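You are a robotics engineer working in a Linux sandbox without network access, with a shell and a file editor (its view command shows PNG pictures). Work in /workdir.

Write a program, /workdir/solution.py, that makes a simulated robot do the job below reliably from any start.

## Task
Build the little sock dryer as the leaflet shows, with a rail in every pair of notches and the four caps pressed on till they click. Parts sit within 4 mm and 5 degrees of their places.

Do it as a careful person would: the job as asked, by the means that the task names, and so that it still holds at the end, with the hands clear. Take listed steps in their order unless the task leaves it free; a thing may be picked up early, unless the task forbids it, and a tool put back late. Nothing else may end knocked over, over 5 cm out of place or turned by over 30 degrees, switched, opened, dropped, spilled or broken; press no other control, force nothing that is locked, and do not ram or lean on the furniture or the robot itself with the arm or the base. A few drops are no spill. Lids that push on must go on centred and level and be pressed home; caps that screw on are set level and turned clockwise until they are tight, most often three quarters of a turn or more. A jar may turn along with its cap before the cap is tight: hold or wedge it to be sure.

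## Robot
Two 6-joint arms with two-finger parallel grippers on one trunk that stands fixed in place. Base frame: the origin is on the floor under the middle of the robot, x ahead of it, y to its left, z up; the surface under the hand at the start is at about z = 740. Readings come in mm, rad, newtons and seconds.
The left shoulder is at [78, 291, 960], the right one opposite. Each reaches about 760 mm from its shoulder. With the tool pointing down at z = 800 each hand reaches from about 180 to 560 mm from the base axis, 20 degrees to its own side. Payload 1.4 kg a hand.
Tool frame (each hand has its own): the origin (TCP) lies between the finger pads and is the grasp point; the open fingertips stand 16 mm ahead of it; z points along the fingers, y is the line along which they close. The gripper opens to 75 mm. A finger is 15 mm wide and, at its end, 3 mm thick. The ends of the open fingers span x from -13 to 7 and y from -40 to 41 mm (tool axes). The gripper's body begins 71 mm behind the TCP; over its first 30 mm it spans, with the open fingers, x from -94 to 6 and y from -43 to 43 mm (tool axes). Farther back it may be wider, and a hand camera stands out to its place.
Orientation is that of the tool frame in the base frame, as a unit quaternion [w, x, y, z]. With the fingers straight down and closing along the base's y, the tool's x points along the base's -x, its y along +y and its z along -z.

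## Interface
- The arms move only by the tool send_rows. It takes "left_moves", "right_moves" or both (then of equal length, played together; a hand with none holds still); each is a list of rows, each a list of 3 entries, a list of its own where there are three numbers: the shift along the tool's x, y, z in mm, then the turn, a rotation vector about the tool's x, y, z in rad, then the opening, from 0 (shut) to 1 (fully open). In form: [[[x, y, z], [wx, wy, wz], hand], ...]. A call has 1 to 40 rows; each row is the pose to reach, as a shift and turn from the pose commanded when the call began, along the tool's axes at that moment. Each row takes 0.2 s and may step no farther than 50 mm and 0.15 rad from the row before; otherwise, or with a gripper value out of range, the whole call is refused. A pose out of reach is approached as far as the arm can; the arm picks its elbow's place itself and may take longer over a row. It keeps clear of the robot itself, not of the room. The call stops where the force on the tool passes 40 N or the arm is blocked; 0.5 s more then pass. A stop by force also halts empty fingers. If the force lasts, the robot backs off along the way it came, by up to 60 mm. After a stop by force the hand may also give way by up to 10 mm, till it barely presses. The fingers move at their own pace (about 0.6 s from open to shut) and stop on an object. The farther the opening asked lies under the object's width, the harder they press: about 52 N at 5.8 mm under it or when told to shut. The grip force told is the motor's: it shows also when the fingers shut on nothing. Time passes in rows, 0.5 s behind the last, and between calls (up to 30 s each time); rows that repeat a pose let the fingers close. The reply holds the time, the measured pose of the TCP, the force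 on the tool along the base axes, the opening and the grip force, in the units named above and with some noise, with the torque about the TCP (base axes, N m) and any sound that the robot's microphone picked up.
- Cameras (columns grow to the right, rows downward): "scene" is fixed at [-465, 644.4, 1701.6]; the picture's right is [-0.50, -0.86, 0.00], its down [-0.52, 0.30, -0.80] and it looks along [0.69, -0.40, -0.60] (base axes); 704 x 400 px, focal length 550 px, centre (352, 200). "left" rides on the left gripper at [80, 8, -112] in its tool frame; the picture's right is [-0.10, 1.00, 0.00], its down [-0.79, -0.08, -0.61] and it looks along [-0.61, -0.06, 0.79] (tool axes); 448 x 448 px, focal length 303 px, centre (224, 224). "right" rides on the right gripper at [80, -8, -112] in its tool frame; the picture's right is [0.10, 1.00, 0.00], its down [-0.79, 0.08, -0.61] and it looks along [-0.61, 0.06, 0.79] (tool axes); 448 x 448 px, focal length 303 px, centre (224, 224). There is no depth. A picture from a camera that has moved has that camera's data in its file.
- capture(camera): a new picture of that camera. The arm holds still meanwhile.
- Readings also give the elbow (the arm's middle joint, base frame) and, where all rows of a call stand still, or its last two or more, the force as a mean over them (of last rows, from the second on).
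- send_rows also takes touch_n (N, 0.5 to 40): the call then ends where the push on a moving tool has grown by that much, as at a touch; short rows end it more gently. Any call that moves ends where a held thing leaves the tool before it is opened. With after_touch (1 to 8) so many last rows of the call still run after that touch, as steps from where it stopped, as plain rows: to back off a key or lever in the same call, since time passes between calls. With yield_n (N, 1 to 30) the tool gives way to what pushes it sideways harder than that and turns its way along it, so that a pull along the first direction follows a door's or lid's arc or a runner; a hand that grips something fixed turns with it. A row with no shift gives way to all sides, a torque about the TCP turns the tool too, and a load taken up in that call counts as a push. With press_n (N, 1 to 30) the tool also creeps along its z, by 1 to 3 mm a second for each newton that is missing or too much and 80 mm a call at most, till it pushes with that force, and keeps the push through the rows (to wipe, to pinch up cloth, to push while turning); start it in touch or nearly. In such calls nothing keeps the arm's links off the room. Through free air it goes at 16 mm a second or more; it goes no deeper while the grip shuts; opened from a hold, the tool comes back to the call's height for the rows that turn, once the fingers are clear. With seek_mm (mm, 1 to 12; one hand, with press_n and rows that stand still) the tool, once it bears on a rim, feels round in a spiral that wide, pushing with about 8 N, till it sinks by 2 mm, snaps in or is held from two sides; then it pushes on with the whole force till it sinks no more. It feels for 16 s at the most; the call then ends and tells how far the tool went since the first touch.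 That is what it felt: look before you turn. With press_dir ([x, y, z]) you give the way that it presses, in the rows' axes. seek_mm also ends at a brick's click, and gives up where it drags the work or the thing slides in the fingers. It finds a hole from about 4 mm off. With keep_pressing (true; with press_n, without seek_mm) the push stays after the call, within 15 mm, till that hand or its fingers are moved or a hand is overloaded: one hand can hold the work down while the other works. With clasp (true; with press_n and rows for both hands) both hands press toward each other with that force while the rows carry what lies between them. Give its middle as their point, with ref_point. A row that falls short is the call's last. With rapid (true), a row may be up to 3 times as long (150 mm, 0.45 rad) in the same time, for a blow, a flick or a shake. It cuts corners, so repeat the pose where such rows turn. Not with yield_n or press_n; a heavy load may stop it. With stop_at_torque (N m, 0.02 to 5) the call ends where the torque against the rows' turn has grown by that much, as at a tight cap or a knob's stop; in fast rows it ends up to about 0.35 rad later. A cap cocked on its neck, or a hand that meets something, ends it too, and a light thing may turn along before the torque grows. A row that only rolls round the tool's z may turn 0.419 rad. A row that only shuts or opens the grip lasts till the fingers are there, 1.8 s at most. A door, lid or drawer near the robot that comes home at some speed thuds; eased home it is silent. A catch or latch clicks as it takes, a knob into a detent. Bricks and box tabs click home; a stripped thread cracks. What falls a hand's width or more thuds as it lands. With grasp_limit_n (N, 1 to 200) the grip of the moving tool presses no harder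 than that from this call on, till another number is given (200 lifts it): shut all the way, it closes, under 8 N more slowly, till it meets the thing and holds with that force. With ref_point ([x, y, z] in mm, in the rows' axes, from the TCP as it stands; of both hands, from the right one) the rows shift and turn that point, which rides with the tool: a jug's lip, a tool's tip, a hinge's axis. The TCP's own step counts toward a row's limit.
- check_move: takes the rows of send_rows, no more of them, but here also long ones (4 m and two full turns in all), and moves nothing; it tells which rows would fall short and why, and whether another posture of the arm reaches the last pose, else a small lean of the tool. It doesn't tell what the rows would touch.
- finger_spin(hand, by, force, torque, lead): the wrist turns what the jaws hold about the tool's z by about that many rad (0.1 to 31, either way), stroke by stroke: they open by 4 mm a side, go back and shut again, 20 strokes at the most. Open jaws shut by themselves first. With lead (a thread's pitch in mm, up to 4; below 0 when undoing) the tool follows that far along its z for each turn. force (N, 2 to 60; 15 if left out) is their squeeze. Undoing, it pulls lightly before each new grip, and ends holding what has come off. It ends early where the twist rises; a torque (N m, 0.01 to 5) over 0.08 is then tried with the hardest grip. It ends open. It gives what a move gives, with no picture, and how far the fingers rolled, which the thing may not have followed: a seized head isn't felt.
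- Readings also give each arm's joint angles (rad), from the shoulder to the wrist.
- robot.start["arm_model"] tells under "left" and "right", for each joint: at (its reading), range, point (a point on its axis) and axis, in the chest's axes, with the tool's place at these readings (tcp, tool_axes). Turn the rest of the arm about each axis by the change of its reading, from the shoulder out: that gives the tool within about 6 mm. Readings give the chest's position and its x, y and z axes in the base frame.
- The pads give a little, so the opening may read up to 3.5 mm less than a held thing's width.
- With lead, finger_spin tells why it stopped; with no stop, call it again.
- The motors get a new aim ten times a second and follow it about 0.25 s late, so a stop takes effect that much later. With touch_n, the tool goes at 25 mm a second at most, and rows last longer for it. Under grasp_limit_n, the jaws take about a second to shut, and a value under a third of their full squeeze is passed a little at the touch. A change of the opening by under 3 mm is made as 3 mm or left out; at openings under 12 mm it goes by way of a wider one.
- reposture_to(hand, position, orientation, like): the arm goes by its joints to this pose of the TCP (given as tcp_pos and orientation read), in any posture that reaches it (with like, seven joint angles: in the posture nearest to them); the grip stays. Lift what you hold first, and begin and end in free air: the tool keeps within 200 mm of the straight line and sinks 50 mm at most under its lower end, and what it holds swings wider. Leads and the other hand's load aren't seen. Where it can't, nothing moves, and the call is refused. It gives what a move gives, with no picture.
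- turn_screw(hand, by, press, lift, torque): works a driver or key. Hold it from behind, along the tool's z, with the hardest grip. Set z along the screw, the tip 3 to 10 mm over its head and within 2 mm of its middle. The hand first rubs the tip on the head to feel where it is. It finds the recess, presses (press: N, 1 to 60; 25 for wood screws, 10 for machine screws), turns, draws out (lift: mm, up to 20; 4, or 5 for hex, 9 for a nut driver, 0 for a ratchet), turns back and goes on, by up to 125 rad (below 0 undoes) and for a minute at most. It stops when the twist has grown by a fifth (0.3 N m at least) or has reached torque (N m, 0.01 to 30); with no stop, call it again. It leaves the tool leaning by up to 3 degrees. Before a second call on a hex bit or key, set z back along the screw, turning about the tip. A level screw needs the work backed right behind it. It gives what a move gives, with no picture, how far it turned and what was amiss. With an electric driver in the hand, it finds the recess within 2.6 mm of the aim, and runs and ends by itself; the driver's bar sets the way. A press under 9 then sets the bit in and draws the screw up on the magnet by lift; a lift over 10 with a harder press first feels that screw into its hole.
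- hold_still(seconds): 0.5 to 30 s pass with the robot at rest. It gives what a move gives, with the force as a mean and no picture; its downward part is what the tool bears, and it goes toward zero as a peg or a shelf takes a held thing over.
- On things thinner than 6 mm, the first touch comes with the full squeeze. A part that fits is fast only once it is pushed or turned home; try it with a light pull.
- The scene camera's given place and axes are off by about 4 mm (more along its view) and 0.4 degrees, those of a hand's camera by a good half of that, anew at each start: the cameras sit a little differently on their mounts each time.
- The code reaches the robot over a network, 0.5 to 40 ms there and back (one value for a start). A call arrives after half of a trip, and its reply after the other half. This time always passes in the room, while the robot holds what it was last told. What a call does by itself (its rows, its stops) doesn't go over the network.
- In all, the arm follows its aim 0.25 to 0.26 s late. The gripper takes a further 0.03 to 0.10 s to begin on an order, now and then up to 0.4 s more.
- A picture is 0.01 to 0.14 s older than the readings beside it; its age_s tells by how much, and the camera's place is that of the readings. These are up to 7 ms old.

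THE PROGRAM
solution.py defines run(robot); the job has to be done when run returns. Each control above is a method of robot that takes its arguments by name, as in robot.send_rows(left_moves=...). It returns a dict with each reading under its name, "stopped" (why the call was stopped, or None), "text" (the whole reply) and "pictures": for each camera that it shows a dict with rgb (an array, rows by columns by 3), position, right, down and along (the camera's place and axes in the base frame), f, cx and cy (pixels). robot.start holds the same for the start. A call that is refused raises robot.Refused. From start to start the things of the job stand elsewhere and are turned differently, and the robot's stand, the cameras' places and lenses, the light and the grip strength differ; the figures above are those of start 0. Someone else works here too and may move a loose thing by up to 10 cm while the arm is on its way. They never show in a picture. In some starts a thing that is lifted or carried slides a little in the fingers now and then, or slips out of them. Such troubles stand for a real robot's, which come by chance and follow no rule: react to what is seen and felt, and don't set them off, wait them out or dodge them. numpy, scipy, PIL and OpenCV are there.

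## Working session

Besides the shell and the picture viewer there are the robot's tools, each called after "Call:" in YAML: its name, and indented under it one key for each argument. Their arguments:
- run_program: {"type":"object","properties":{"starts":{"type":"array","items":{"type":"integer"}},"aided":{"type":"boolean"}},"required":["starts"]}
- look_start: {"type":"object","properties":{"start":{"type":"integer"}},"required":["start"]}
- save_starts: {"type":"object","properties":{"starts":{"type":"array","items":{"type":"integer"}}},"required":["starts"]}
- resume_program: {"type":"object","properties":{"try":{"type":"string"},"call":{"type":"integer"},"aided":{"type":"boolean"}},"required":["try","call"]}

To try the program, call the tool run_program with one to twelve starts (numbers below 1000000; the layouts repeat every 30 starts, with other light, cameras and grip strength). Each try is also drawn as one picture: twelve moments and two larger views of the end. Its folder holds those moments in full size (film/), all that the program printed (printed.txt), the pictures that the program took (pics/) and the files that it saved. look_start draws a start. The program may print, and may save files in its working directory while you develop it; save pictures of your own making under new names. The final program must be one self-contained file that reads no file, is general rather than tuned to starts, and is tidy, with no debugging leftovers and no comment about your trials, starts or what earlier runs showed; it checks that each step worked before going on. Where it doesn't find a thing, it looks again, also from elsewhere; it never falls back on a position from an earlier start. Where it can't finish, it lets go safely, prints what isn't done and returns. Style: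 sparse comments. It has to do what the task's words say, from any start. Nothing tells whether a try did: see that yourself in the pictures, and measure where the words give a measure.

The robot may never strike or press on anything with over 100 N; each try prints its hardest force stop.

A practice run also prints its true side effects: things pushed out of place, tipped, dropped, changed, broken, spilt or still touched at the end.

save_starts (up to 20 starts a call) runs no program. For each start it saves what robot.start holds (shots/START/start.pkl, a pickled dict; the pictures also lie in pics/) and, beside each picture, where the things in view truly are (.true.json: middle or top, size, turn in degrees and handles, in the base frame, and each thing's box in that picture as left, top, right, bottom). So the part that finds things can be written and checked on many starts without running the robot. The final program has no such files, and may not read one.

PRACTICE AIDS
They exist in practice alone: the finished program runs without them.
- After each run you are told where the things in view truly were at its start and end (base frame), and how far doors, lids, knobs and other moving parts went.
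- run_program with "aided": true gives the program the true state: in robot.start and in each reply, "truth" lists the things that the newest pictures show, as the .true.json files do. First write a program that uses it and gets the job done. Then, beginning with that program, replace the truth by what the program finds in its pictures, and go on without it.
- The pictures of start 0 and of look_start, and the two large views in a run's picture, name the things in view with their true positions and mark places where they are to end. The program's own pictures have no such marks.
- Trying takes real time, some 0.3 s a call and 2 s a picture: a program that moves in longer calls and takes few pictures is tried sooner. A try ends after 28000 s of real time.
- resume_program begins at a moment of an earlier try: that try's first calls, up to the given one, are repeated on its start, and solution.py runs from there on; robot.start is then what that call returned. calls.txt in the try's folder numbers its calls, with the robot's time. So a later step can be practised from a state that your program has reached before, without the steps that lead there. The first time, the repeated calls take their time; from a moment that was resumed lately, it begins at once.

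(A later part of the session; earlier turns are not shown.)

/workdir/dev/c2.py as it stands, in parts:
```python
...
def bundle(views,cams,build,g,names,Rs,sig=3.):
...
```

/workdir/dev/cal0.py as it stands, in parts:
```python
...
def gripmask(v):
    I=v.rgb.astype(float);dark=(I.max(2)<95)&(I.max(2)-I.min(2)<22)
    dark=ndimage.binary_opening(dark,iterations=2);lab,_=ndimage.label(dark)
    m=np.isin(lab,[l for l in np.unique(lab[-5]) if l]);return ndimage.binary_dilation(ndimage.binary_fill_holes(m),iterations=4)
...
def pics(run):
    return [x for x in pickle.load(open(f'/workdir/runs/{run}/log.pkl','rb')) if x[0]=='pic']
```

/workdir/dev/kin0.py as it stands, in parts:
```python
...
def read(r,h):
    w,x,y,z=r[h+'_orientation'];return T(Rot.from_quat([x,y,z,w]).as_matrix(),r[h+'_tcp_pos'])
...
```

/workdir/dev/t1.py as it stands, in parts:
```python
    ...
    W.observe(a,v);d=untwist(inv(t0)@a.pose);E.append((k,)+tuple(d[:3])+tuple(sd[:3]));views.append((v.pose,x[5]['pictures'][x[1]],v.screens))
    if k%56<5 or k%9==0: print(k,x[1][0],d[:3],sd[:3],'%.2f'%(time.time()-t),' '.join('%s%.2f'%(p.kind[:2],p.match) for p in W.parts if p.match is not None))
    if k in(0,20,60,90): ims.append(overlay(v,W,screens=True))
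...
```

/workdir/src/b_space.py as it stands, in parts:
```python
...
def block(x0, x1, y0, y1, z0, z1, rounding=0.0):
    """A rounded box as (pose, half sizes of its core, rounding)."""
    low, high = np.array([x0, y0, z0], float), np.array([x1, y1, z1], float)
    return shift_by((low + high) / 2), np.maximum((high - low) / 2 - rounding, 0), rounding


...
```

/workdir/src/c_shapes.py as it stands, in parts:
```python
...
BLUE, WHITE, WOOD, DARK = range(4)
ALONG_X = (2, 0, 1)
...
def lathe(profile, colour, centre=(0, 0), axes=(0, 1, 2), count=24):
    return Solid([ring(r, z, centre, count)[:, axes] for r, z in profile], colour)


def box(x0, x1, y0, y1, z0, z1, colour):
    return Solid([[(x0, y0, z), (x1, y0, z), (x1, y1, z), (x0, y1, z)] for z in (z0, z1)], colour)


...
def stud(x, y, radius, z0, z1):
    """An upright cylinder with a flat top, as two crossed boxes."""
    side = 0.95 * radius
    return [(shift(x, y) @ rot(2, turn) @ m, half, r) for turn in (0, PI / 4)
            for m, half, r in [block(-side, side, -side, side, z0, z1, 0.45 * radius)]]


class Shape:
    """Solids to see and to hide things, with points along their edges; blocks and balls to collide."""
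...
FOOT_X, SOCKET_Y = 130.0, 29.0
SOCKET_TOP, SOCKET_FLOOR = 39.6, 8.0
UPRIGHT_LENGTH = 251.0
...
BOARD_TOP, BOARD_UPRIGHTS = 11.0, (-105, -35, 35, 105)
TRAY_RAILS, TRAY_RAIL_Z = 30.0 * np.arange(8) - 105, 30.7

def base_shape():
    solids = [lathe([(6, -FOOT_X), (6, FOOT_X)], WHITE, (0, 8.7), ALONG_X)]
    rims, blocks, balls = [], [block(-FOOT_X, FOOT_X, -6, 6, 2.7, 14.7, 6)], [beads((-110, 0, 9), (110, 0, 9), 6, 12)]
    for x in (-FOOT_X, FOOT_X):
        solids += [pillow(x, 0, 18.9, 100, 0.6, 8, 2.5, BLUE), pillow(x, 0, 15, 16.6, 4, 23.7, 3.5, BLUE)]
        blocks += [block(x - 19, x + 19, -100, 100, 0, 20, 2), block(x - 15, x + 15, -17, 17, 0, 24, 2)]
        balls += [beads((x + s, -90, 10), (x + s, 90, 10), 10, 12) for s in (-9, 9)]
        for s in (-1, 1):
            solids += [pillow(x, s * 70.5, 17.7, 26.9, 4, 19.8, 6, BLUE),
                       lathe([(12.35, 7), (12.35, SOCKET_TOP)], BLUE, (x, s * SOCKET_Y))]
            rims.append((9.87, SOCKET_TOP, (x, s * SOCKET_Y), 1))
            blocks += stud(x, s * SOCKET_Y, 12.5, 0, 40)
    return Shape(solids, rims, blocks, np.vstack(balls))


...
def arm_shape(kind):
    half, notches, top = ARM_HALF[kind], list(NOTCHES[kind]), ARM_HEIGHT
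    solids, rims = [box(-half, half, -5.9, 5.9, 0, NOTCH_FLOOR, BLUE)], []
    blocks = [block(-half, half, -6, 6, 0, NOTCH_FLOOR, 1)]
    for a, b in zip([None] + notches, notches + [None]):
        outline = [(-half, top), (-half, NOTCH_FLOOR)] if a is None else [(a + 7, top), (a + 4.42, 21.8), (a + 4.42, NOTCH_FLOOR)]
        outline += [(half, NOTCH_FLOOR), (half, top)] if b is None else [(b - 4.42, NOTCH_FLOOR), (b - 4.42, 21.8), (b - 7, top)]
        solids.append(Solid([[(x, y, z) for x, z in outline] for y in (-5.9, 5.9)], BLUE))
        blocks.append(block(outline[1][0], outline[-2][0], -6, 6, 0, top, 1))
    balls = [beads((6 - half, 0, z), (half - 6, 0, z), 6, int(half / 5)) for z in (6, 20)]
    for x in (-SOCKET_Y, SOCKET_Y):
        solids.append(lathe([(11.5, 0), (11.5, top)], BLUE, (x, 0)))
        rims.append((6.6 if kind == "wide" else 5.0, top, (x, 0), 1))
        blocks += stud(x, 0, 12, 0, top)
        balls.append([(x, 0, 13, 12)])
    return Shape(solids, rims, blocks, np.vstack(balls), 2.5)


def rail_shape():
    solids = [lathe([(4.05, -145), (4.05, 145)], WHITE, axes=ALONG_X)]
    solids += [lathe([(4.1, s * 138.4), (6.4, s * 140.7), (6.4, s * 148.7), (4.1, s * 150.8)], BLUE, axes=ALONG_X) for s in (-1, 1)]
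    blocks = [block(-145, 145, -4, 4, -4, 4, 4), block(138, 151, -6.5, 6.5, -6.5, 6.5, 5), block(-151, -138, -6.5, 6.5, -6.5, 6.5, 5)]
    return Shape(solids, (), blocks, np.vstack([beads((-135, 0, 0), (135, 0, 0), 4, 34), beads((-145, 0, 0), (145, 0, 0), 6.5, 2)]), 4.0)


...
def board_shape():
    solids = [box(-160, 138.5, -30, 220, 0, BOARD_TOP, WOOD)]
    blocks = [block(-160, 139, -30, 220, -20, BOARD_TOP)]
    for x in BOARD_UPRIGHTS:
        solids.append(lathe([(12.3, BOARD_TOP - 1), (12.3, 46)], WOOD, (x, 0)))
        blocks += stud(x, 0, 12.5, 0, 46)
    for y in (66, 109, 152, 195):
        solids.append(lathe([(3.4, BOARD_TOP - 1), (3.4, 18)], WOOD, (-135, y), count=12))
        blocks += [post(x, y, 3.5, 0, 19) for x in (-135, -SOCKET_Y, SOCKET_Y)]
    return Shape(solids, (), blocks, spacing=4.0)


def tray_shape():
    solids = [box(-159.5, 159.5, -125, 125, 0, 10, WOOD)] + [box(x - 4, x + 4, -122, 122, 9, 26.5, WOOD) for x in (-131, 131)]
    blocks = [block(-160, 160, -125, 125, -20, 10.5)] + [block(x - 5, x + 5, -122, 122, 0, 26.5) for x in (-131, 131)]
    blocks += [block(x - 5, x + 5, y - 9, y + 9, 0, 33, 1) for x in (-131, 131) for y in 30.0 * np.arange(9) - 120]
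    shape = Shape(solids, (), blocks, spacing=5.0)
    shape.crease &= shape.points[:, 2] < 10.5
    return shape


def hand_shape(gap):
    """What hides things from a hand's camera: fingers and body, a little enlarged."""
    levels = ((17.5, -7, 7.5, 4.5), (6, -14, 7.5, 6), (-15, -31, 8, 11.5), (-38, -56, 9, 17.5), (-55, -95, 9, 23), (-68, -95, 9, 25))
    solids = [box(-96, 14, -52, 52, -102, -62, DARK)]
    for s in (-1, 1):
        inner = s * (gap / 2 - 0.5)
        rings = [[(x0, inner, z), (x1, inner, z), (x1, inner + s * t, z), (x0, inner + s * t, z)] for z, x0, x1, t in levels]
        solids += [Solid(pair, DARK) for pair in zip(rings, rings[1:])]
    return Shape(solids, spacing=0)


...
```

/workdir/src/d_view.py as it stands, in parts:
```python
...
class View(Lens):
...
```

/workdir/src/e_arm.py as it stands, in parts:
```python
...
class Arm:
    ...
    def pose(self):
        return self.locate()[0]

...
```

View /workdir/v/m.png

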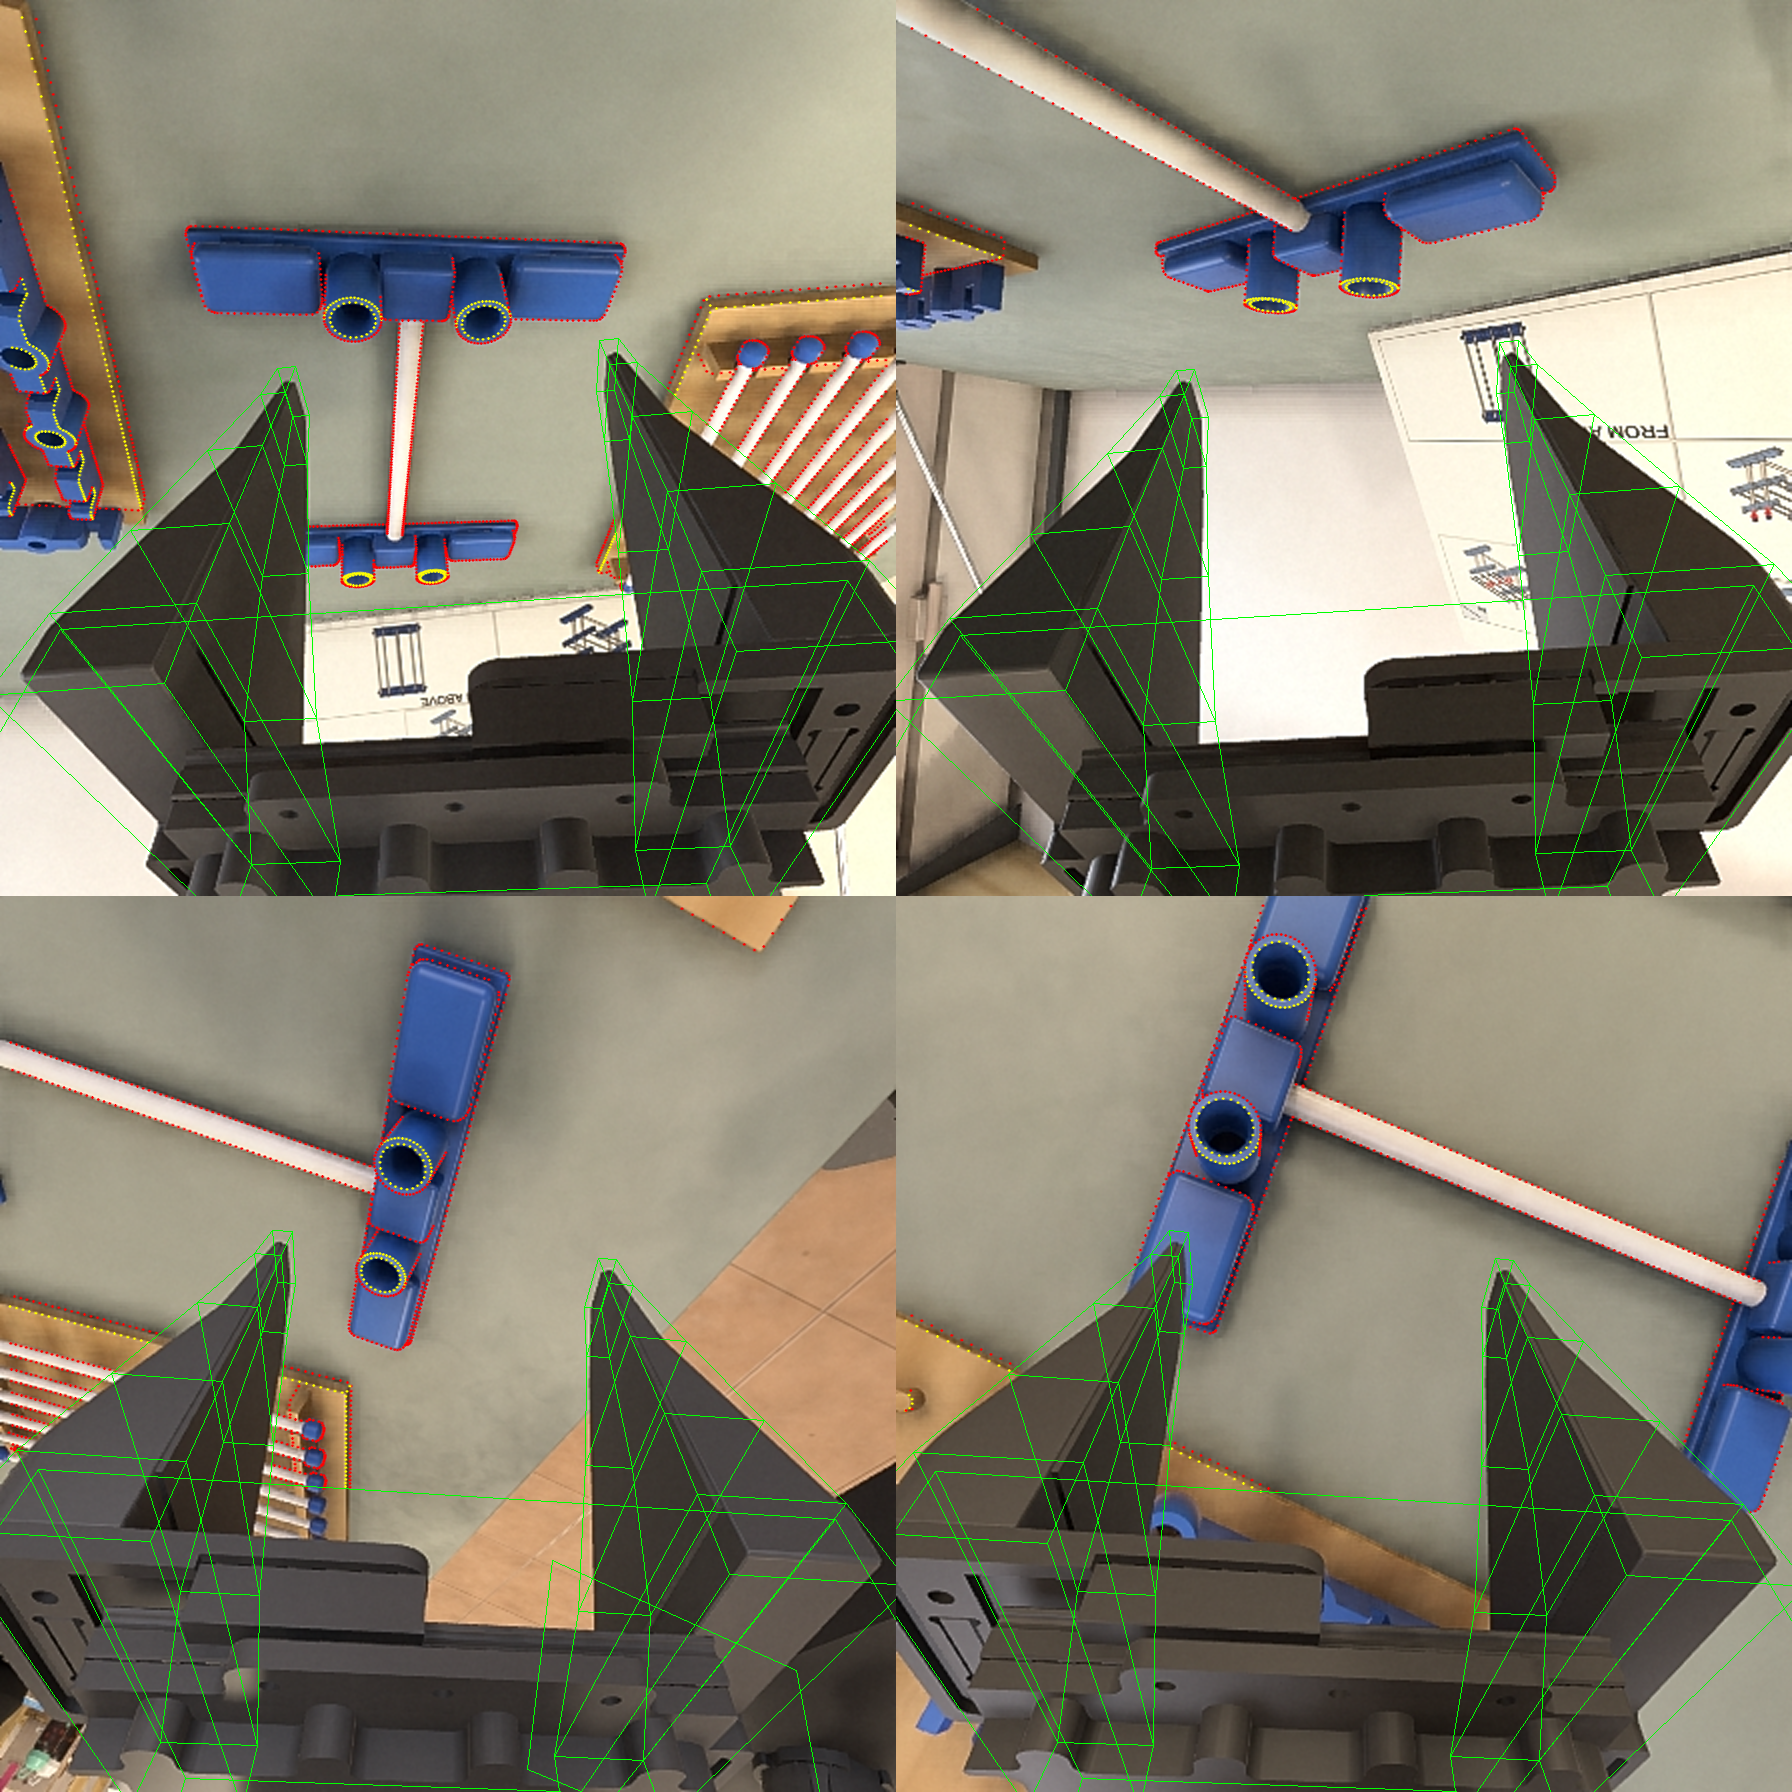

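```bash
cd /workdir; cat > dev/c9.py <<'E'
import os;os.environ['OMP_NUM_THREADS']='1';os.environ['OPENBLAS_NUM_THREADS']='1'
exec(open('/workdir/dev/c3.py').read().split("\nif __name__")[0])
g=pickle.load(open('/workdir/dev/c4_2.2.pkl','rb'))[1];O,_=pickle.load(open('/workdir/dev/c5_0.pkl','rb'));P=pics('008_start0')
views=[];cams=[]
for o in O:
    if o['tag']=='1' and o['e']<.27 and o['n']>300:
        x=[x for x in P if np.allclose(x[3][x[1]],o['a'])][0];v=View(x[5]['pictures'][x[1]]);v.mask=gripmask(v);views.append(v);cams.append(T(np.eye(3),[0,0,2.])@o['cam'])
views=views[::2];cams=cams[::2];print(len(views))
for k in 'pz pt bz bh ch sh tz wt wh pgh tt rz'.split(): g[k]+=2
g.update(wx1=160,wt=11,az=751,uz=751,wz=0,kh=30,kx=130,kw=4,ky=120,pz=0)
def board_shape(g,like=None):
    S=[box(g['wx0'],g['wx1'],g['wy0'],g['wy1'],g['wz'],g['wt'],WOOD)]
    S+=[lathe([(g['wr'],g['wt']-1),(g['wr'],g['wh'])],WOOD,(x,0)) for x in (-105,-35,35,105)]
    S+=[lathe([(g['pgr'],g['wt']-1),(g['pgr'],g['pgh'])],WOOD,(g['px'],g['py']+k*g['pd'])) for k in range(4)]
    return Shape(S,(),like)
def tray_shape(g,like=None):
    return Shape([box(-g['tx'],g['tx'],-g['ty'],g['ty'],g['wz'],g['tt'],WOOD)],(),like)
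g=bundle(views,cams,build,g,'bx by0 byaw pw pl pz pt by bw bl bh br cw cl ch sy sr sh si tr tz aw ah hr hw hn nz nw nt nc wl nl r1 r2 r3 z1 z2 z3 rr kr k0 k1 k2 k3 wx0 wx1 wy0 wy1 wt wz wr wh pgh tx ty tt tyaw trx try_ rz'.split(),(5,4,3,2,2))
pickle.dump(g,open('/workdir/dev/c9.pkl','wb'))
E
time python3 dev/c9.py; CROP=0,0,448,230 python3 dev/mont.py 007 2 2 27 33
```

```text
37
med 0.18092206611436606 67812
bx=540.56(0.02), by0=163.24(0.02), byaw=8.66(0.00), pw=18.94(0.01), pl=99.90(0.02), pz=1.24(0.03), pt=8.22(0.05), by=70.45(0.02), bw=17.20(0.02), bl=26.55(0.03), bh=19.80(0.04), br=5.48(0.07), cw=15.07(0.03), cl=16.58(0.03), ch=24.00(0.04), sy=29.02(0.01), sr=12.35(0.01), sh=39.84(0.03), si=9.76(0.01), tr=5.89(0.01), tz=9.12(0.03), aw=5.87(0.00), ah=25.75(0.02), hr=11.30(0.01), hw=6.63(0.01), hn=5.11(0.01), nz=13.22(0.03), nw=4.43(0.01), nt=6.73(0.01), nc=21.34(0.06), wl=108.93(0.01), nl=73.84(0.02), r1=8.12(0.01), r2=6.54(0.02), r3=5.50(0.34), z1=114.66(0.05), z2=214.85(0.27), z3=248.73(1.20), rr=3.88(0.01), kr=6.21(0.03), k0=138.73(0.06), k1=141.25(0.10), k2=148.88(0.08), k3=150.70(0.06), wx0=-159.64(0.02), wx1=160.22(0.06), wy0=-30.08(0.06), wy1=219.89(0.01), wt=10.22(0.02), wz=2.70(0.03), wr=12.38(0.01), wh=46.97(0.03), pgh=18.75(0.03), tx=159.83(0.06), ty=124.61(0.03), tt=10.40(0.04), tyaw=15.72(0.01), trx=521.40(0.06), try_=464.40(0.05), rz=771.39(0.04)
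real	1m50.190s
user	1m21.829s
sys	0m27.890s
```

View /workdir/v/m.png

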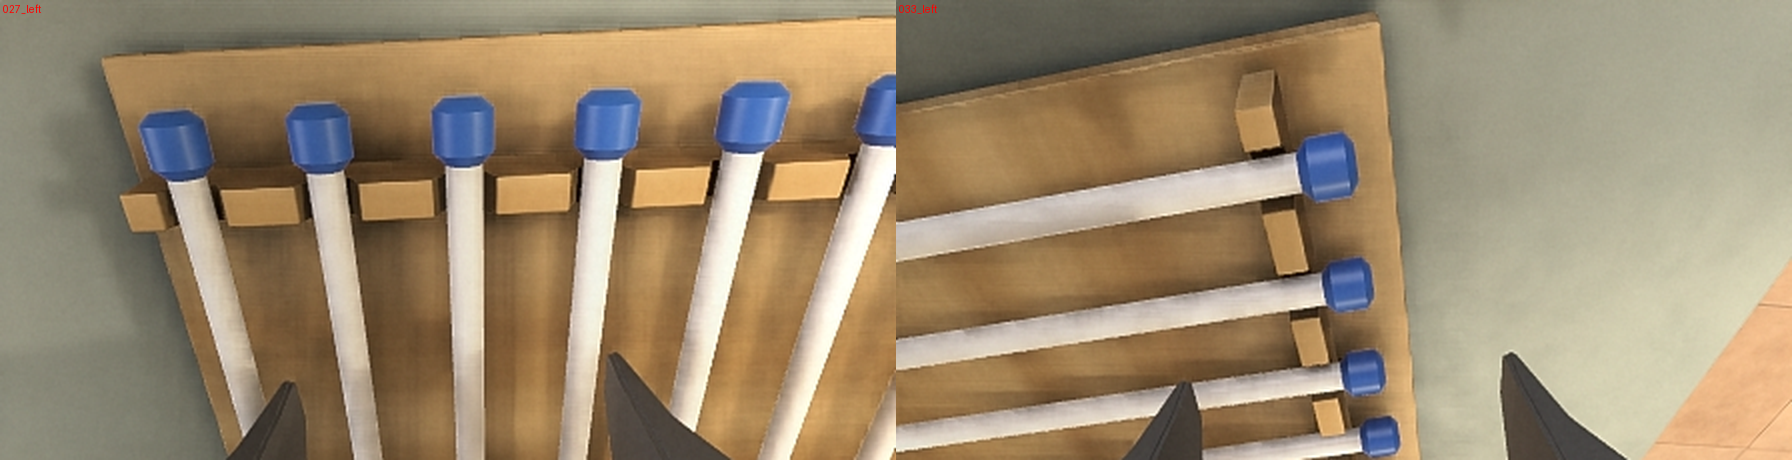

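```bash
cd /workdir; python3 - <<'E'
s=open('src/c_shapes.py').read()
for a,b in [("39.6, 8.0","39.9, 8.0"),("(0, 8.7), ALONG_X","(0, 9.1), ALONG_X"),("lathe([(6, -FOOT_X), (6, FOOT_X)]","lathe([(5.9, -FOOT_X), (5.9, FOOT_X)]"),("18.9, 100, 0.6, 8, 2.5","18.95, 99.9, 1.2, 8.2, 2.5"),("4, 23.7, 3.5","5, 24, 3.5"),("17.7, 26.9, 4, 19.8, 6,","17.3, 26.6, 5, 19.8, 5.5,"),("9.87","9.8"),
 ("lathe([(11.5, 0), (11.5, top)]","lathe([(11.35, 0), (11.35, top)]"),('6.6 if kind == "wide" else 5.0','6.6 if kind == "wide" else 5.1'),("a + 7, top","a + 6.8, top"),("b - 7, top","b - 6.8, top"),("21.8","21.5"),
 ("(4.05, -145), (4.05, 145)","(3.95, -145), (3.95, 145)"),("(4.1, s * 138.4), (6.4, s * 140.7), (6.4, s * 148.7), (4.1, s * 150.8)","(4.1, s * 138.6), (6.3, s * 141), (6.3, s * 148.8), (4.1, s * 150.8)"),("- 105, 30.7","- 105, 31.0"),
 ("box(-160, 138.5, -30, 220, 0, BOARD_TOP, WOOD)","box(-160, 160, -30, 220, 2.7, 10.4, WOOD)"),("block(-160, 139,","block(-160, 160,"),("(12.3, BOARD_TOP - 1), (12.3, 46)","(12.35, 10), (12.35, 47)"),("stud(x, 0, 12.5, 0, 46)","stud(x, 0, 12.5, 0, 47)"),("(3.4, BOARD_TOP - 1), (3.4, 18)","(3.4, 10), (3.4, 18.7)"),
 ("    solids = [box(-159.5, 159.5, -125, 125, 0, 10, WOOD)] + [box(x - 4, x + 4, -122, 122, 9, 26.5, WOOD) for x in (-131, 131)]\n",""),
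 ("""    shape = Shape(solids, (), blocks, spacing=5.0)
    shape.crease &= shape.points[:, 2] < 10.5
    return shape""","    return Shape([box(-159.8, 159.8, -124.7, 124.7, 2.7, 10.4, WOOD)], (), blocks, spacing=5.0)"),("y - 9, y + 9, 0, 33, 1","y - 10, y + 10, 0, 38, 1"),
 ("box(-96, 14, -52, 52, -102, -62, DARK)","box(-96, 7, -70, 70, -102, -62, DARK)")]:
    assert a in s,a
    s=s.replace(a,b)
open('src/c_shapes.py','w').write(s)
s=open('dev/t1.py').read()
s=s.replace("print(k,x[1][0],d[:3],sd[:3],'%.2f'%(time.time()-t),' '.join('%s%.2f'%(p.kind[:2],p.match) for p in W.parts if p.match is not None))","print(k,x[1][0],d[:3],sd[:3],'%.2f'%(time.time()-t),W.base.pose[:3,3],np.sqrt(np.diag(W.estimate.cov)[W.base.slot][:2]),' '.join('%s%.2f'%(p.kind[:2],p.match) for p in W.parts[:3] if p.match is not None))")
open('dev/t1.py','w').write(s)
E
python3 dev/t1.py 0 | cut -c1-200
```

```text
0 l [-2.91  2.12  0.74] [7.17 7.33 5.67] 0.97 [539.06 162.73 740.  ] [3.3  3.58] ba0.98 bo0.73 tr0.76
1 l [ 1.82  0.2  -2.34] [3.87 3.08 2.91] 0.49 [535.92 163.96 740.  ] [2.3  3.21] ba0.95 bo0.96 tr0.94
2 l [0.53 0.01 0.37] [3.19 2.67 2.27] 0.40 [534.38 163.86 740.  ] [1.65 2.95] tr0.92
3 l [ 2.4   0.07 -0.23] [2.84 2.55 2.11] 0.47 [534.16 163.84 740.  ] [1.58 2.94] tr0.51
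4 l [0.3  0.08 0.39] [2.52 2.07 1.85] 0.33 [533.97 163.73 740.  ] [1.51 2.9 ] tr0.98
9 l [-0.07  0.11 -0.38] [2.44 2.29 1.8 ] 0.44 [533.56 164.16 739.98] [1.43 2.84] ba0.89 bo0.79
18 l [-0.95  0.25 -0.87] [3.42 1.8  1.32] 0.39 [534.39 164.81 740.01] [1.36 2.79] ba0.99 bo0.54
27 l [-0.39  0.43  0.7 ] [2.2  1.26 1.68] 1.23 [534.47 164.99 739.99] [1.32 2.77] ba0.80 bo0.71 tr0.94
36 l [-0.42 -0.07  0.05] [1.28 1.7  1.56] 0.43 [534.71 165.21 739.99] [1.29 2.75] ba0.93 tr0.82
45 l [-0.5   0.22 -0.04] [2.06 1.45 1.5 ] 0.59 [534.7  165.19 739.97] [1.28 2.74] ba0.93 tr0.50
54 l [ 0.35 -0.13 -0.1 ] [1.63 1.26 1.09] 0.40 [534.81 165.2  739.96] [1.27 2.73] ba0.96 tr0.83
56 r [ 1.75 -0.97  0.59] [2.64 2.83 2.43] 0.59 [534.56 164.39 739.95] [0.79 1.69] ba0.96 bo0.84
57 r [1.61 0.95 0.65] [2.34 2.2  1.89] 0.51 [534.86 165.46 739.95] [0.65 1.41] ba0.98 bo0.71
58 r [0.82 1.04 0.59] [2.01 1.83 2.12] 0.57 [534.94 165.84 739.94] [0.62 1.34] ba0.98 bo1.00 tr0.59
59 r [-0.01 -0.12 -0.56] [1.71 1.73 2.14] 0.51 [534.82 165.39 739.94] [0.39 0.83] ba0.94 bo0.71
60 r [-1.17  1.52  1.08] [1.85 1.72 1.92] 0.50 [534.85 165.53 739.94] [0.38 0.81] ba0.96 bo1.00 tr0.96
63 r [ 0.2  -0.25  0.15] [1.4  1.41 1.63] 0.44 [534.67 165.   739.93] [0.33 0.71] ba0.94 bo0.97
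72 r [-0.05  1.07  0.77] [1.24 1.37 1.39] 0.36 [534.58 164.85 739.91] [0.27 0.6 ] ba0.99 bo0.98
81 r [ 0.54 -1.23 -0.28] [1.47 1.42 1.32] 0.41 [534.5 164.9 739.9] [0.25 0.54] ba0.98 tr0.64
90 r [ 1.12  0.38 -0.55] [1.53 1.19 1.54] 0.43 [534.41 164.77 739.89] [0.23 0.5 ] ba0.93 bo0.78
99 r [ 2.03 -0.31  0.14] [1.6  1.38 1.21] 0.95 [534.4  164.94 739.88] [0.22 0.47] ba0.92 tr0.60
108 r [ 0.63 -0.92  0.16] [1.02 1.05 1.21] 0.28 [534.36 164.85 739.88] [0.2  0.45] ba0.92 bo0.55
[65.7   0.82  0.8   0.61  1.7   1.6   1.46]
base [534.36 164.86 739.88  -0.02   0.07   8.74]
board [ 489.36 -218.5   740.05   -0.04    0.03    0.09]
tray [514.76 466.01 740.08   0.05  -0.    15.75]
upright [-104.95    0.1    11.09    0.08   -0.08    0.03]
upright [-35.    -0.18  11.05  -0.19  -0.11  -0.  ]
upright [34.96  0.01 11.04  0.11 -0.07  0.01]
upright [104.68  -0.2   10.93  -0.02   0.02   0.01]
```

```bash
cd /workdir; ls; ls src dev runs | head -100; wc -l src/*
```

```text
dev
pics
runs
shots
solution.py
src
start0
v
dev:
c1.py
c2.py
c3.pkl
c3.py
c4.pkl
c4.py
c4_1.pkl
c4_2.2.pkl
c5.py
c5_0.pkl
c5_30.pkl
c5_60.pkl
c6.py
c7.py
c8.py
c9.pkl
c9.py
cal0.py
calplan.pkl
gen_cal.py
geo0.py
k1.py
k2.py
kin0.py
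lay.py
lib.py
models0.py
mont.py
plot.py
t1.py
t1_0.pkl
top.py

runs:
004_start2
005_start0
006_start0
006_start2
006_start3
007_start0
008_start0
008_start30
008_start60
009_start0
009_start3
010_start0
010_start3

src:
a_kin.py
b_space.py
c_shapes.py
d_view.py
e_arm.py
f_world.py
  138 src/a_kin.py
  182 src/b_space.py
  196 src/c_shapes.py
  189 src/d_view.py
  145 src/e_arm.py
  157 src/f_world.py
 1007 total
```

```bash
cd /workdir; cat src/a_kin.py src/b_space.py
```

```text
"""Builds the little sock dryer with two soft arms and their hand cameras. Units: mm, rad, N."""
import cv2
import numpy as np
from scipy import ndimage
from scipy.linalg import block_diag
from scipy.spatial.transform import Rotation

PI = np.pi
DEG = PI / 180
RNG = np.random.default_rng(1)
TABLE = 740.0


# ---------------------------------------------------------------- poses (4 x 4, stackable)

def shift(x=0.0, y=0.0, z=0.0):
    x, y, z = np.broadcast_arrays(x, y, z)
    m = np.zeros(x.shape + (4, 4)) + np.eye(4)
    m[..., 0, 3], m[..., 1, 3], m[..., 2, 3] = x, y, z
    return m


def shift_by(v):
    return shift(*np.moveaxis(np.asarray(v, float), -1, 0))


def rot(axis, angle):
    c, s = np.cos(angle), np.sin(angle)
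    i, j = (axis + 1) % 3, (axis + 2) % 3
    m = np.zeros(np.shape(angle) + (4, 4)) + np.eye(4)
    m[..., i, i], m[..., i, j], m[..., j, i], m[..., j, j] = c, -s, s, c
    return m


def inv(m):
    out = np.zeros(m.shape) + np.eye(4)
    out[..., :3, :3] = np.swapaxes(m[..., :3, :3], -1, -2)
    out[..., :3, 3] = -(out[..., :3, :3] @ m[..., :3, 3:])[..., 0]
    return out


def apply(m, points):
    points = np.asarray(points, float)
    if points.ndim == 1:
        return m[..., :3, :3] @ points + m[..., :3, 3]
    return points @ np.swapaxes(m[..., :3, :3], -1, -2) + m[..., None, :3, 3]


def twist(d):
    d = np.asarray(d, float)
    m = shift_by(d[..., :3])
    m[..., :3, :3] = Rotation.from_rotvec(d[..., 3:].reshape(-1, 3)).as_matrix().reshape(d.shape[:-1] + (3, 3))
    return m


def untwist(m):
    turn = Rotation.from_matrix(m[..., :3, :3].reshape(-1, 3, 3)).as_rotvec().reshape(m.shape[:-2] + (3,))
    return np.concatenate([m[..., :3, 3], turn], -1)


def adjoint(m):
    r = m[:3, :3]
    return np.block([[r, np.cross(m[:3, 3], r.T).T], [np.zeros((3, 3)), r]])


def norm(v):
    return np.linalg.norm(v, axis=-1)


def unit(v):
    return v / np.maximum(norm(v), 1e-9)[..., None]


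def heading(m):
    return np.arctan2(m[..., 1, 0], m[..., 0, 0])


def wrap(angle, period=2 * PI):
    return (angle + period / 2) % period - period / 2


# ---------------------------------------------------------------- arm kinematics

HANDS = ("left", "right")
OTHER = {"left": "right", "right": "left"}
SIDE = {"left": 1, "right": -1}
ROOT = {hand: np.array([60.0, 300.0 * SIDE[hand], 960.0]) for hand in HANDS}
LINKS = [shift(), shift(20), shift(z=264), shift(245, 0, 60), shift(z=-74), shift()]
AXES = [2, 1, 1, 1, 0, 2]
DOWN = rot(1, PI)
FLANGE = DOWN @ shift(44, 0, 166.3)
LOWEST = np.array([-2.5, -1.536, -1.536, -3.107, -1.536, -2.059])
HIGHEST = np.array([2.5, 2.059, 1.484, -0.035, 1.536, 2.059])


def frames(hand, q):
    """The six link frames and the tool frame."""
    frame, out = shift(*ROOT[hand]), []
    for j in range(6):
        frame = frame @ LINKS[j] @ rot(AXES[j], q[..., j])
        out.append(frame)
    return np.stack(out + [frame @ FLANGE], -3)


def fk(hand, q):
    return frames(hand, q)[..., 6, :, :]


def ik(hand, tool, margin=0.0):
    """Joint angles for tool poses; NaN where out of reach."""
    wrist = tool @ inv(FLANGE)
    w = wrist[..., :3, 3] - ROOT[hand]
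    yaw = np.arctan2(w[..., 1], w[..., 0])
    r = rot(2, -yaw) @ wrist
    pitch = wrap(np.arctan2(r[..., 0, 2], r[..., 2, 2]) + PI / 4) - PI / 4
    x = np.hypot(w[..., 0], w[..., 1]) - 20 + 74 * np.sin(pitch)
    z = w[..., 2] + 74 * np.cos(pitch)
    upper, fore = 264, np.hypot(245, 60)
    cos = (x * x + z * z - upper ** 2 - fore ** 2) / (2 * upper * fore)
    bend = np.arccos(np.clip(cos, -1, 1))
    shoulder = np.arctan2(x, z) - np.arctan2(fore * np.sin(bend), upper + fore * np.cos(bend))
    elbow = bend - np.arctan2(245, 60)
    q = np.stack([yaw, shoulder, elbow, pitch - shoulder - elbow,
                  np.arcsin(np.clip(-r[..., 1, 2], -1, 1)), np.arctan2(r[..., 1, 0], r[..., 1, 1])], -1)
    good = (np.abs(cos) < 1) & (bend > 4 * margin) & ((q > LOWEST + margin) & (q < HIGHEST - margin)).all(-1)
    return np.where(good[..., None], q, np.nan)


def jacobian(hand, q, point=None):
    f = frames(hand, q)
    axes = np.stack([f[..., j, :3, AXES[j]] for j in range(6)], -2)
    point = f[..., 6, :3, 3] if point is None else point
    lever = np.asarray(point)[..., None, :] - f[..., :6, :3, 3]
    return np.swapaxes(np.concatenate([np.cross(axes, lever), axes], -1), -1, -2)


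def reachable(q):
    return ~np.isnan(q).any(-1)
# ---------------------------------------------------------------- collisions and paths

def beads(start, end, radius, count):
    return np.c_[np.linspace(start, end, count), np.full(count, radius)]


class Cluster:
    """Balls (x, y, z, radius) that ride on one of the arm's frames."""

    def __init__(self, frame, *balls):
        self.frame = frame
        self.balls = np.vstack(balls).astype(float)
        self.centre = (self.balls[:, :3].min(0) + self.balls[:, :3].max(0)) / 2
        self.radius = (norm(self.balls[:, :3] - self.centre) + self.balls[:, 3]).max()


# x, z and radius of the balls that fill one finger
FINGER = np.array([(4, 14, 2), (0, 14, 2), (-4, 14, 2), (4, 9, 2.3), (-2, 9, 2.3), (-8, 9, 2.3), (4, 3, 2.8), (-4, 3, 2.8),
                   (-12, 3, 2.8), (3, -5, 3.7), (-7, -5, 3.7), (-18, -5, 3.7), (2, -15, 5), (-11, -15, 5), (-24, -15, 5),
                   (0, -27, 7), (-17, -27, 7), (-35, -27, 7), (-2, -42, 9), (-21, -42, 9), (-40, -41, 9), (-56, -45, 8),
                   (-4, -59, 12), (-28, -59, 12), (-50, -59, 12), (-70, -58, 11), (-86, -61, 9)])


def arm_clusters(hand, gap):
    side = SIDE[hand]
    fingers = [Cluster(6, np.c_[FINGER[:, 0], s * (gap / 2 + FINGER[:, 2]), FINGER[:, 1:]]) for s in (-1, 1)]
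    body = Cluster(6, *[beads((-80, y, -84), (-8, y, -84), 19, 4) for y in (-29, 0, 29)])
    camera = Cluster(6, beads((-10, 0, -125), (70, 7 * side, -119), 7, 6), [84, 8 * side, -117, 19])
    wrist = Cluster(6, beads((-44, 0, -115), (-44, 0, -170), 31, 3))
    motors = Cluster(3, [0, 0, 0, 44], beads((45, 0, -30), (62, 0, -74), 38, 2))
    fore = Cluster(2, beads((60, 0, 55), (215, 0, 60), 36, 5), [0, 0, 0, 50])
    upper = Cluster(1, beads((0, 0, 50), (0, 0, 220), 42, 5))
    return fingers + [body, camera, wrist, motors, fore, upper]


def block(x0, x1, y0, y1, z0, z1, rounding=0.0):
    """A rounded box as (pose, half sizes of its core, rounding)."""
    low, high = np.array([x0, y0, z0], float), np.array([x1, y1, z1], float)
    return shift_by((low + high) / 2), np.maximum((high - low) / 2 - rounding, 0), rounding


def moved(pose, blocks):
    return [(pose @ m, half, rounding) for m, half, rounding in blocks]


def arm_blocks(hand, q, gap, extra=()):
    f = frames(hand, q)
    camera = 8 * SIDE[hand]
    out = moved(f[1], [block(-42, 42, -42, 42, -42, 306, 42)]) + moved(f[2], [block(-45, 285, -40, 40, -20, 100, 36)])
    out += moved(f[3], [block(-35, 95, -40, 40, -110, 38, 33)])
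    out += moved(f[6], [block(-75, -13, -31, 31, -200, -90, 30), block(-96, 8, -45, 45, -102, -66, 5),
                        block(-10, 103, camera - 19, camera + 19, -136, -98, 18)])
    for x0, z0, z1, thick in ((-13, 0, 16, 5), (-28, -15, 0, 9), (-55, -38, -15, 16), (-94, -66, -38, 24)):
        out += moved(f[6], [block(x0, 7, y, y + thick, z0, z1, 2) for y in (gap / 2, -gap / 2 - thick)])
    return out + moved(f[6], extra)


ROBOT_BLOCKS = [block(-110, 160, -460, 460, 700, 868, 5), block(-110, -20, -45, 45, 800, 1800, 45)]
ROBOT_BLOCKS += [block(10, 110, y - 50, y + 50, 800, 1010, 50) for y in (-300, 300)]


class Space:
    """Clearance of one arm, and of what it holds, from a set of rounded boxes."""
    HORIZON = 40.0

    def __init__(self, hand, blocks, gap=75.0, load=None):
        self.hand = hand
        self.clusters = arm_clusters(hand, gap)
        self.load = load
        blocks = ROBOT_BLOCKS + list(blocks)
        self.local = inv(np.array([b[0] for b in blocks]))
        self.half = np.array([b[1] for b in blocks])
        self.rounding = np.array([b[2] for b in blocks])

    def distance(self, cluster, poses, first=0):
        local, half, rounding = self.local[first:], self.half[first:], self.rounding[first:]
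        centres = apply(local, apply(poses, cluster.centre[None])[:, 0])
        rough = norm(np.maximum(np.abs(centres) - half[:, None], 0)) - rounding[:, None] - cluster.radius
        b, n = np.nonzero(rough < self.HORIZON)
        out = np.full(len(poses), self.HORIZON)
        if len(n):
            beyond = np.abs(apply(local[b] @ poses[n], cluster.balls[:, :3])) - half[b, None]
            d = norm(np.maximum(beyond, 0)) + np.minimum(beyond.max(-1), 0) - cluster.balls[:, 3]
            np.minimum.at(out, n, d.min(1) - rounding[b])
        return out

    def clearances(self, q):
        """Per configuration: the fingers', the rest of the arm's, and the load's clearance."""
        f = frames(self.hand, np.atleast_2d(q))
        d = [self.distance(c, f[:, c.frame], len(ROBOT_BLOCKS) * (c.frame < 3)) for c in self.clusters]
        load = np.full(len(f), self.HORIZON)
        if self.load is not None:
            load = self.distance(self.load, f[:, 6])
            points = apply(f[:, 6], self.load.balls[::3, :3])
            for c in self.clusters[-3:]:
                apart = norm(points[:, :, None] - apply(f[:, c.frame], c.balls[:, :3])[:, None]) - c.balls[:, 3]
                load = np.minimum(load, apart.min((1, 2)) - 10)
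        return np.stack([np.minimum(d[0], d[1]), np.min(d[2:], 0), load], -1)

    def clearance(self, q):
        return self.clearances(q).min(-1)

    def stride(self, a, b):
        return np.abs(b - a) @ np.array([550, 550, 480, 330, 280, 170.0])

    def free(self, a, b, need):
        n = int(self.stride(a, b) / 22) + 2
        return (self.clearance(np.linspace(a, b, n)) >= need).all()

    def escape(self, q, need):
        """A short way from q to where the clearance is at least need, without getting closer to anything."""
        have = np.minimum(self.clearances(q)[0], need)
        if have.min() >= need:
            return [q]
        tool = fk(self.hand, q)
        ways = unit(np.vstack([[0, 0, 1], -tool[:3, 2], [0, 0, 1] - tool[:3, 2], RNG.normal(size=(30, 3)) + [0, 0, 0.7]]))
        steps = np.arange(1, 21) * 7.0
        best, best_score = [q], have.min() - 20
        for way in ways:
            line = ik(self.hand, shift_by(steps[:, None] * way) @ tool, 0.02)
            line = line[:np.argmin(np.r_[reachable(line), False])]
            if len(line):
                d = self.clearances(line)
                count = np.argmin(np.r_[(d >= np.minimum(have - 0.7, 8)).all(1), False])
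                score = np.minimum(d[:count].min(1), need) - steps[:count] / 50
                if count and score.max() > best_score:
                    best, best_score = [q] + list(line[:score.argmax() + 1]), score.max()
            if best_score > need - 1.5:
                break
        return best

    def path(self, start, goal, need=22.0):
        """Joint waypoints from start to goal, or None."""
        out, back = self.escape(start, need), self.escape(goal, need)[::-1]
        least = min(need, self.clearance(out[-1])[0], self.clearance(back[0])[0]) - 1
        if self.free(start, goal, min(need, self.clearance([start, goal]).min() - 0.5)) and len(out + back) < 6:
            return [start, goal]
        for wanted in (least, min(least, 12)):
            middle = self.connect(out[-1], back[0], wanted)
            if middle:
                return out + middle[1:-1] + back
        return None

    def connect(self, start, goal, need):
        if self.free(start, goal, need):
            return [start, goal]
        trees = [([start], [-1]), ([goal], [-1])]
        for turn in range(500):
            centre = start + RNG.random() * (goal - start) + np.array([0, -0.35, -0.15, 0, 0, 0])
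            aim = np.clip(centre + RNG.normal(size=6) * min(0.2 + turn / 150, 0.8), LOWEST + 0.08, HIGHEST - 0.08)
            for k in (turn % 2, 1 - turn % 2):
                nodes, parents = trees[k]
                near = int(np.argmin(self.stride(np.array(nodes), aim)))
                line = np.linspace(nodes[near], aim, int(self.stride(nodes[near], aim) / 22) + 2)
                count = np.argmin(np.r_[self.clearance(line) >= need, False])
                if count < min(3, len(line)):
                    break
                aim = line[count - 1]
                nodes.append(aim)
                parents.append(near)
                if k != turn % 2 and count == len(line):
                    return self.shorten(self.branch(*trees[0])[::-1] + self.branch(*trees[1])[1:], need)
        return None

    @staticmethod
    def branch(nodes, parents):
        out, k = [], len(nodes) - 1
        while k >= 0:
            out.append(nodes[k])
            k = parents[k]
        return out

    def shorten(self, path, need):
        for _ in range(25):
            if len(path) < 3:
                break
            i, j = np.sort(RNG.choice(len(path) - 1, 2, replace=False))
            a, b = (path[k] + RNG.choice([end, RNG.random()]) * (path[k + 1] - path[k]) for k, end in ((i, 0), (j, 1)))
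            if self.free(a, b, need):
                path = path[:i + 1] + [a, b] + path[j + 1:]
                path = [p for k, p in enumerate(path) if k == 0 or np.abs(p - path[k - 1]).max() > 1e-6]
        return path
```

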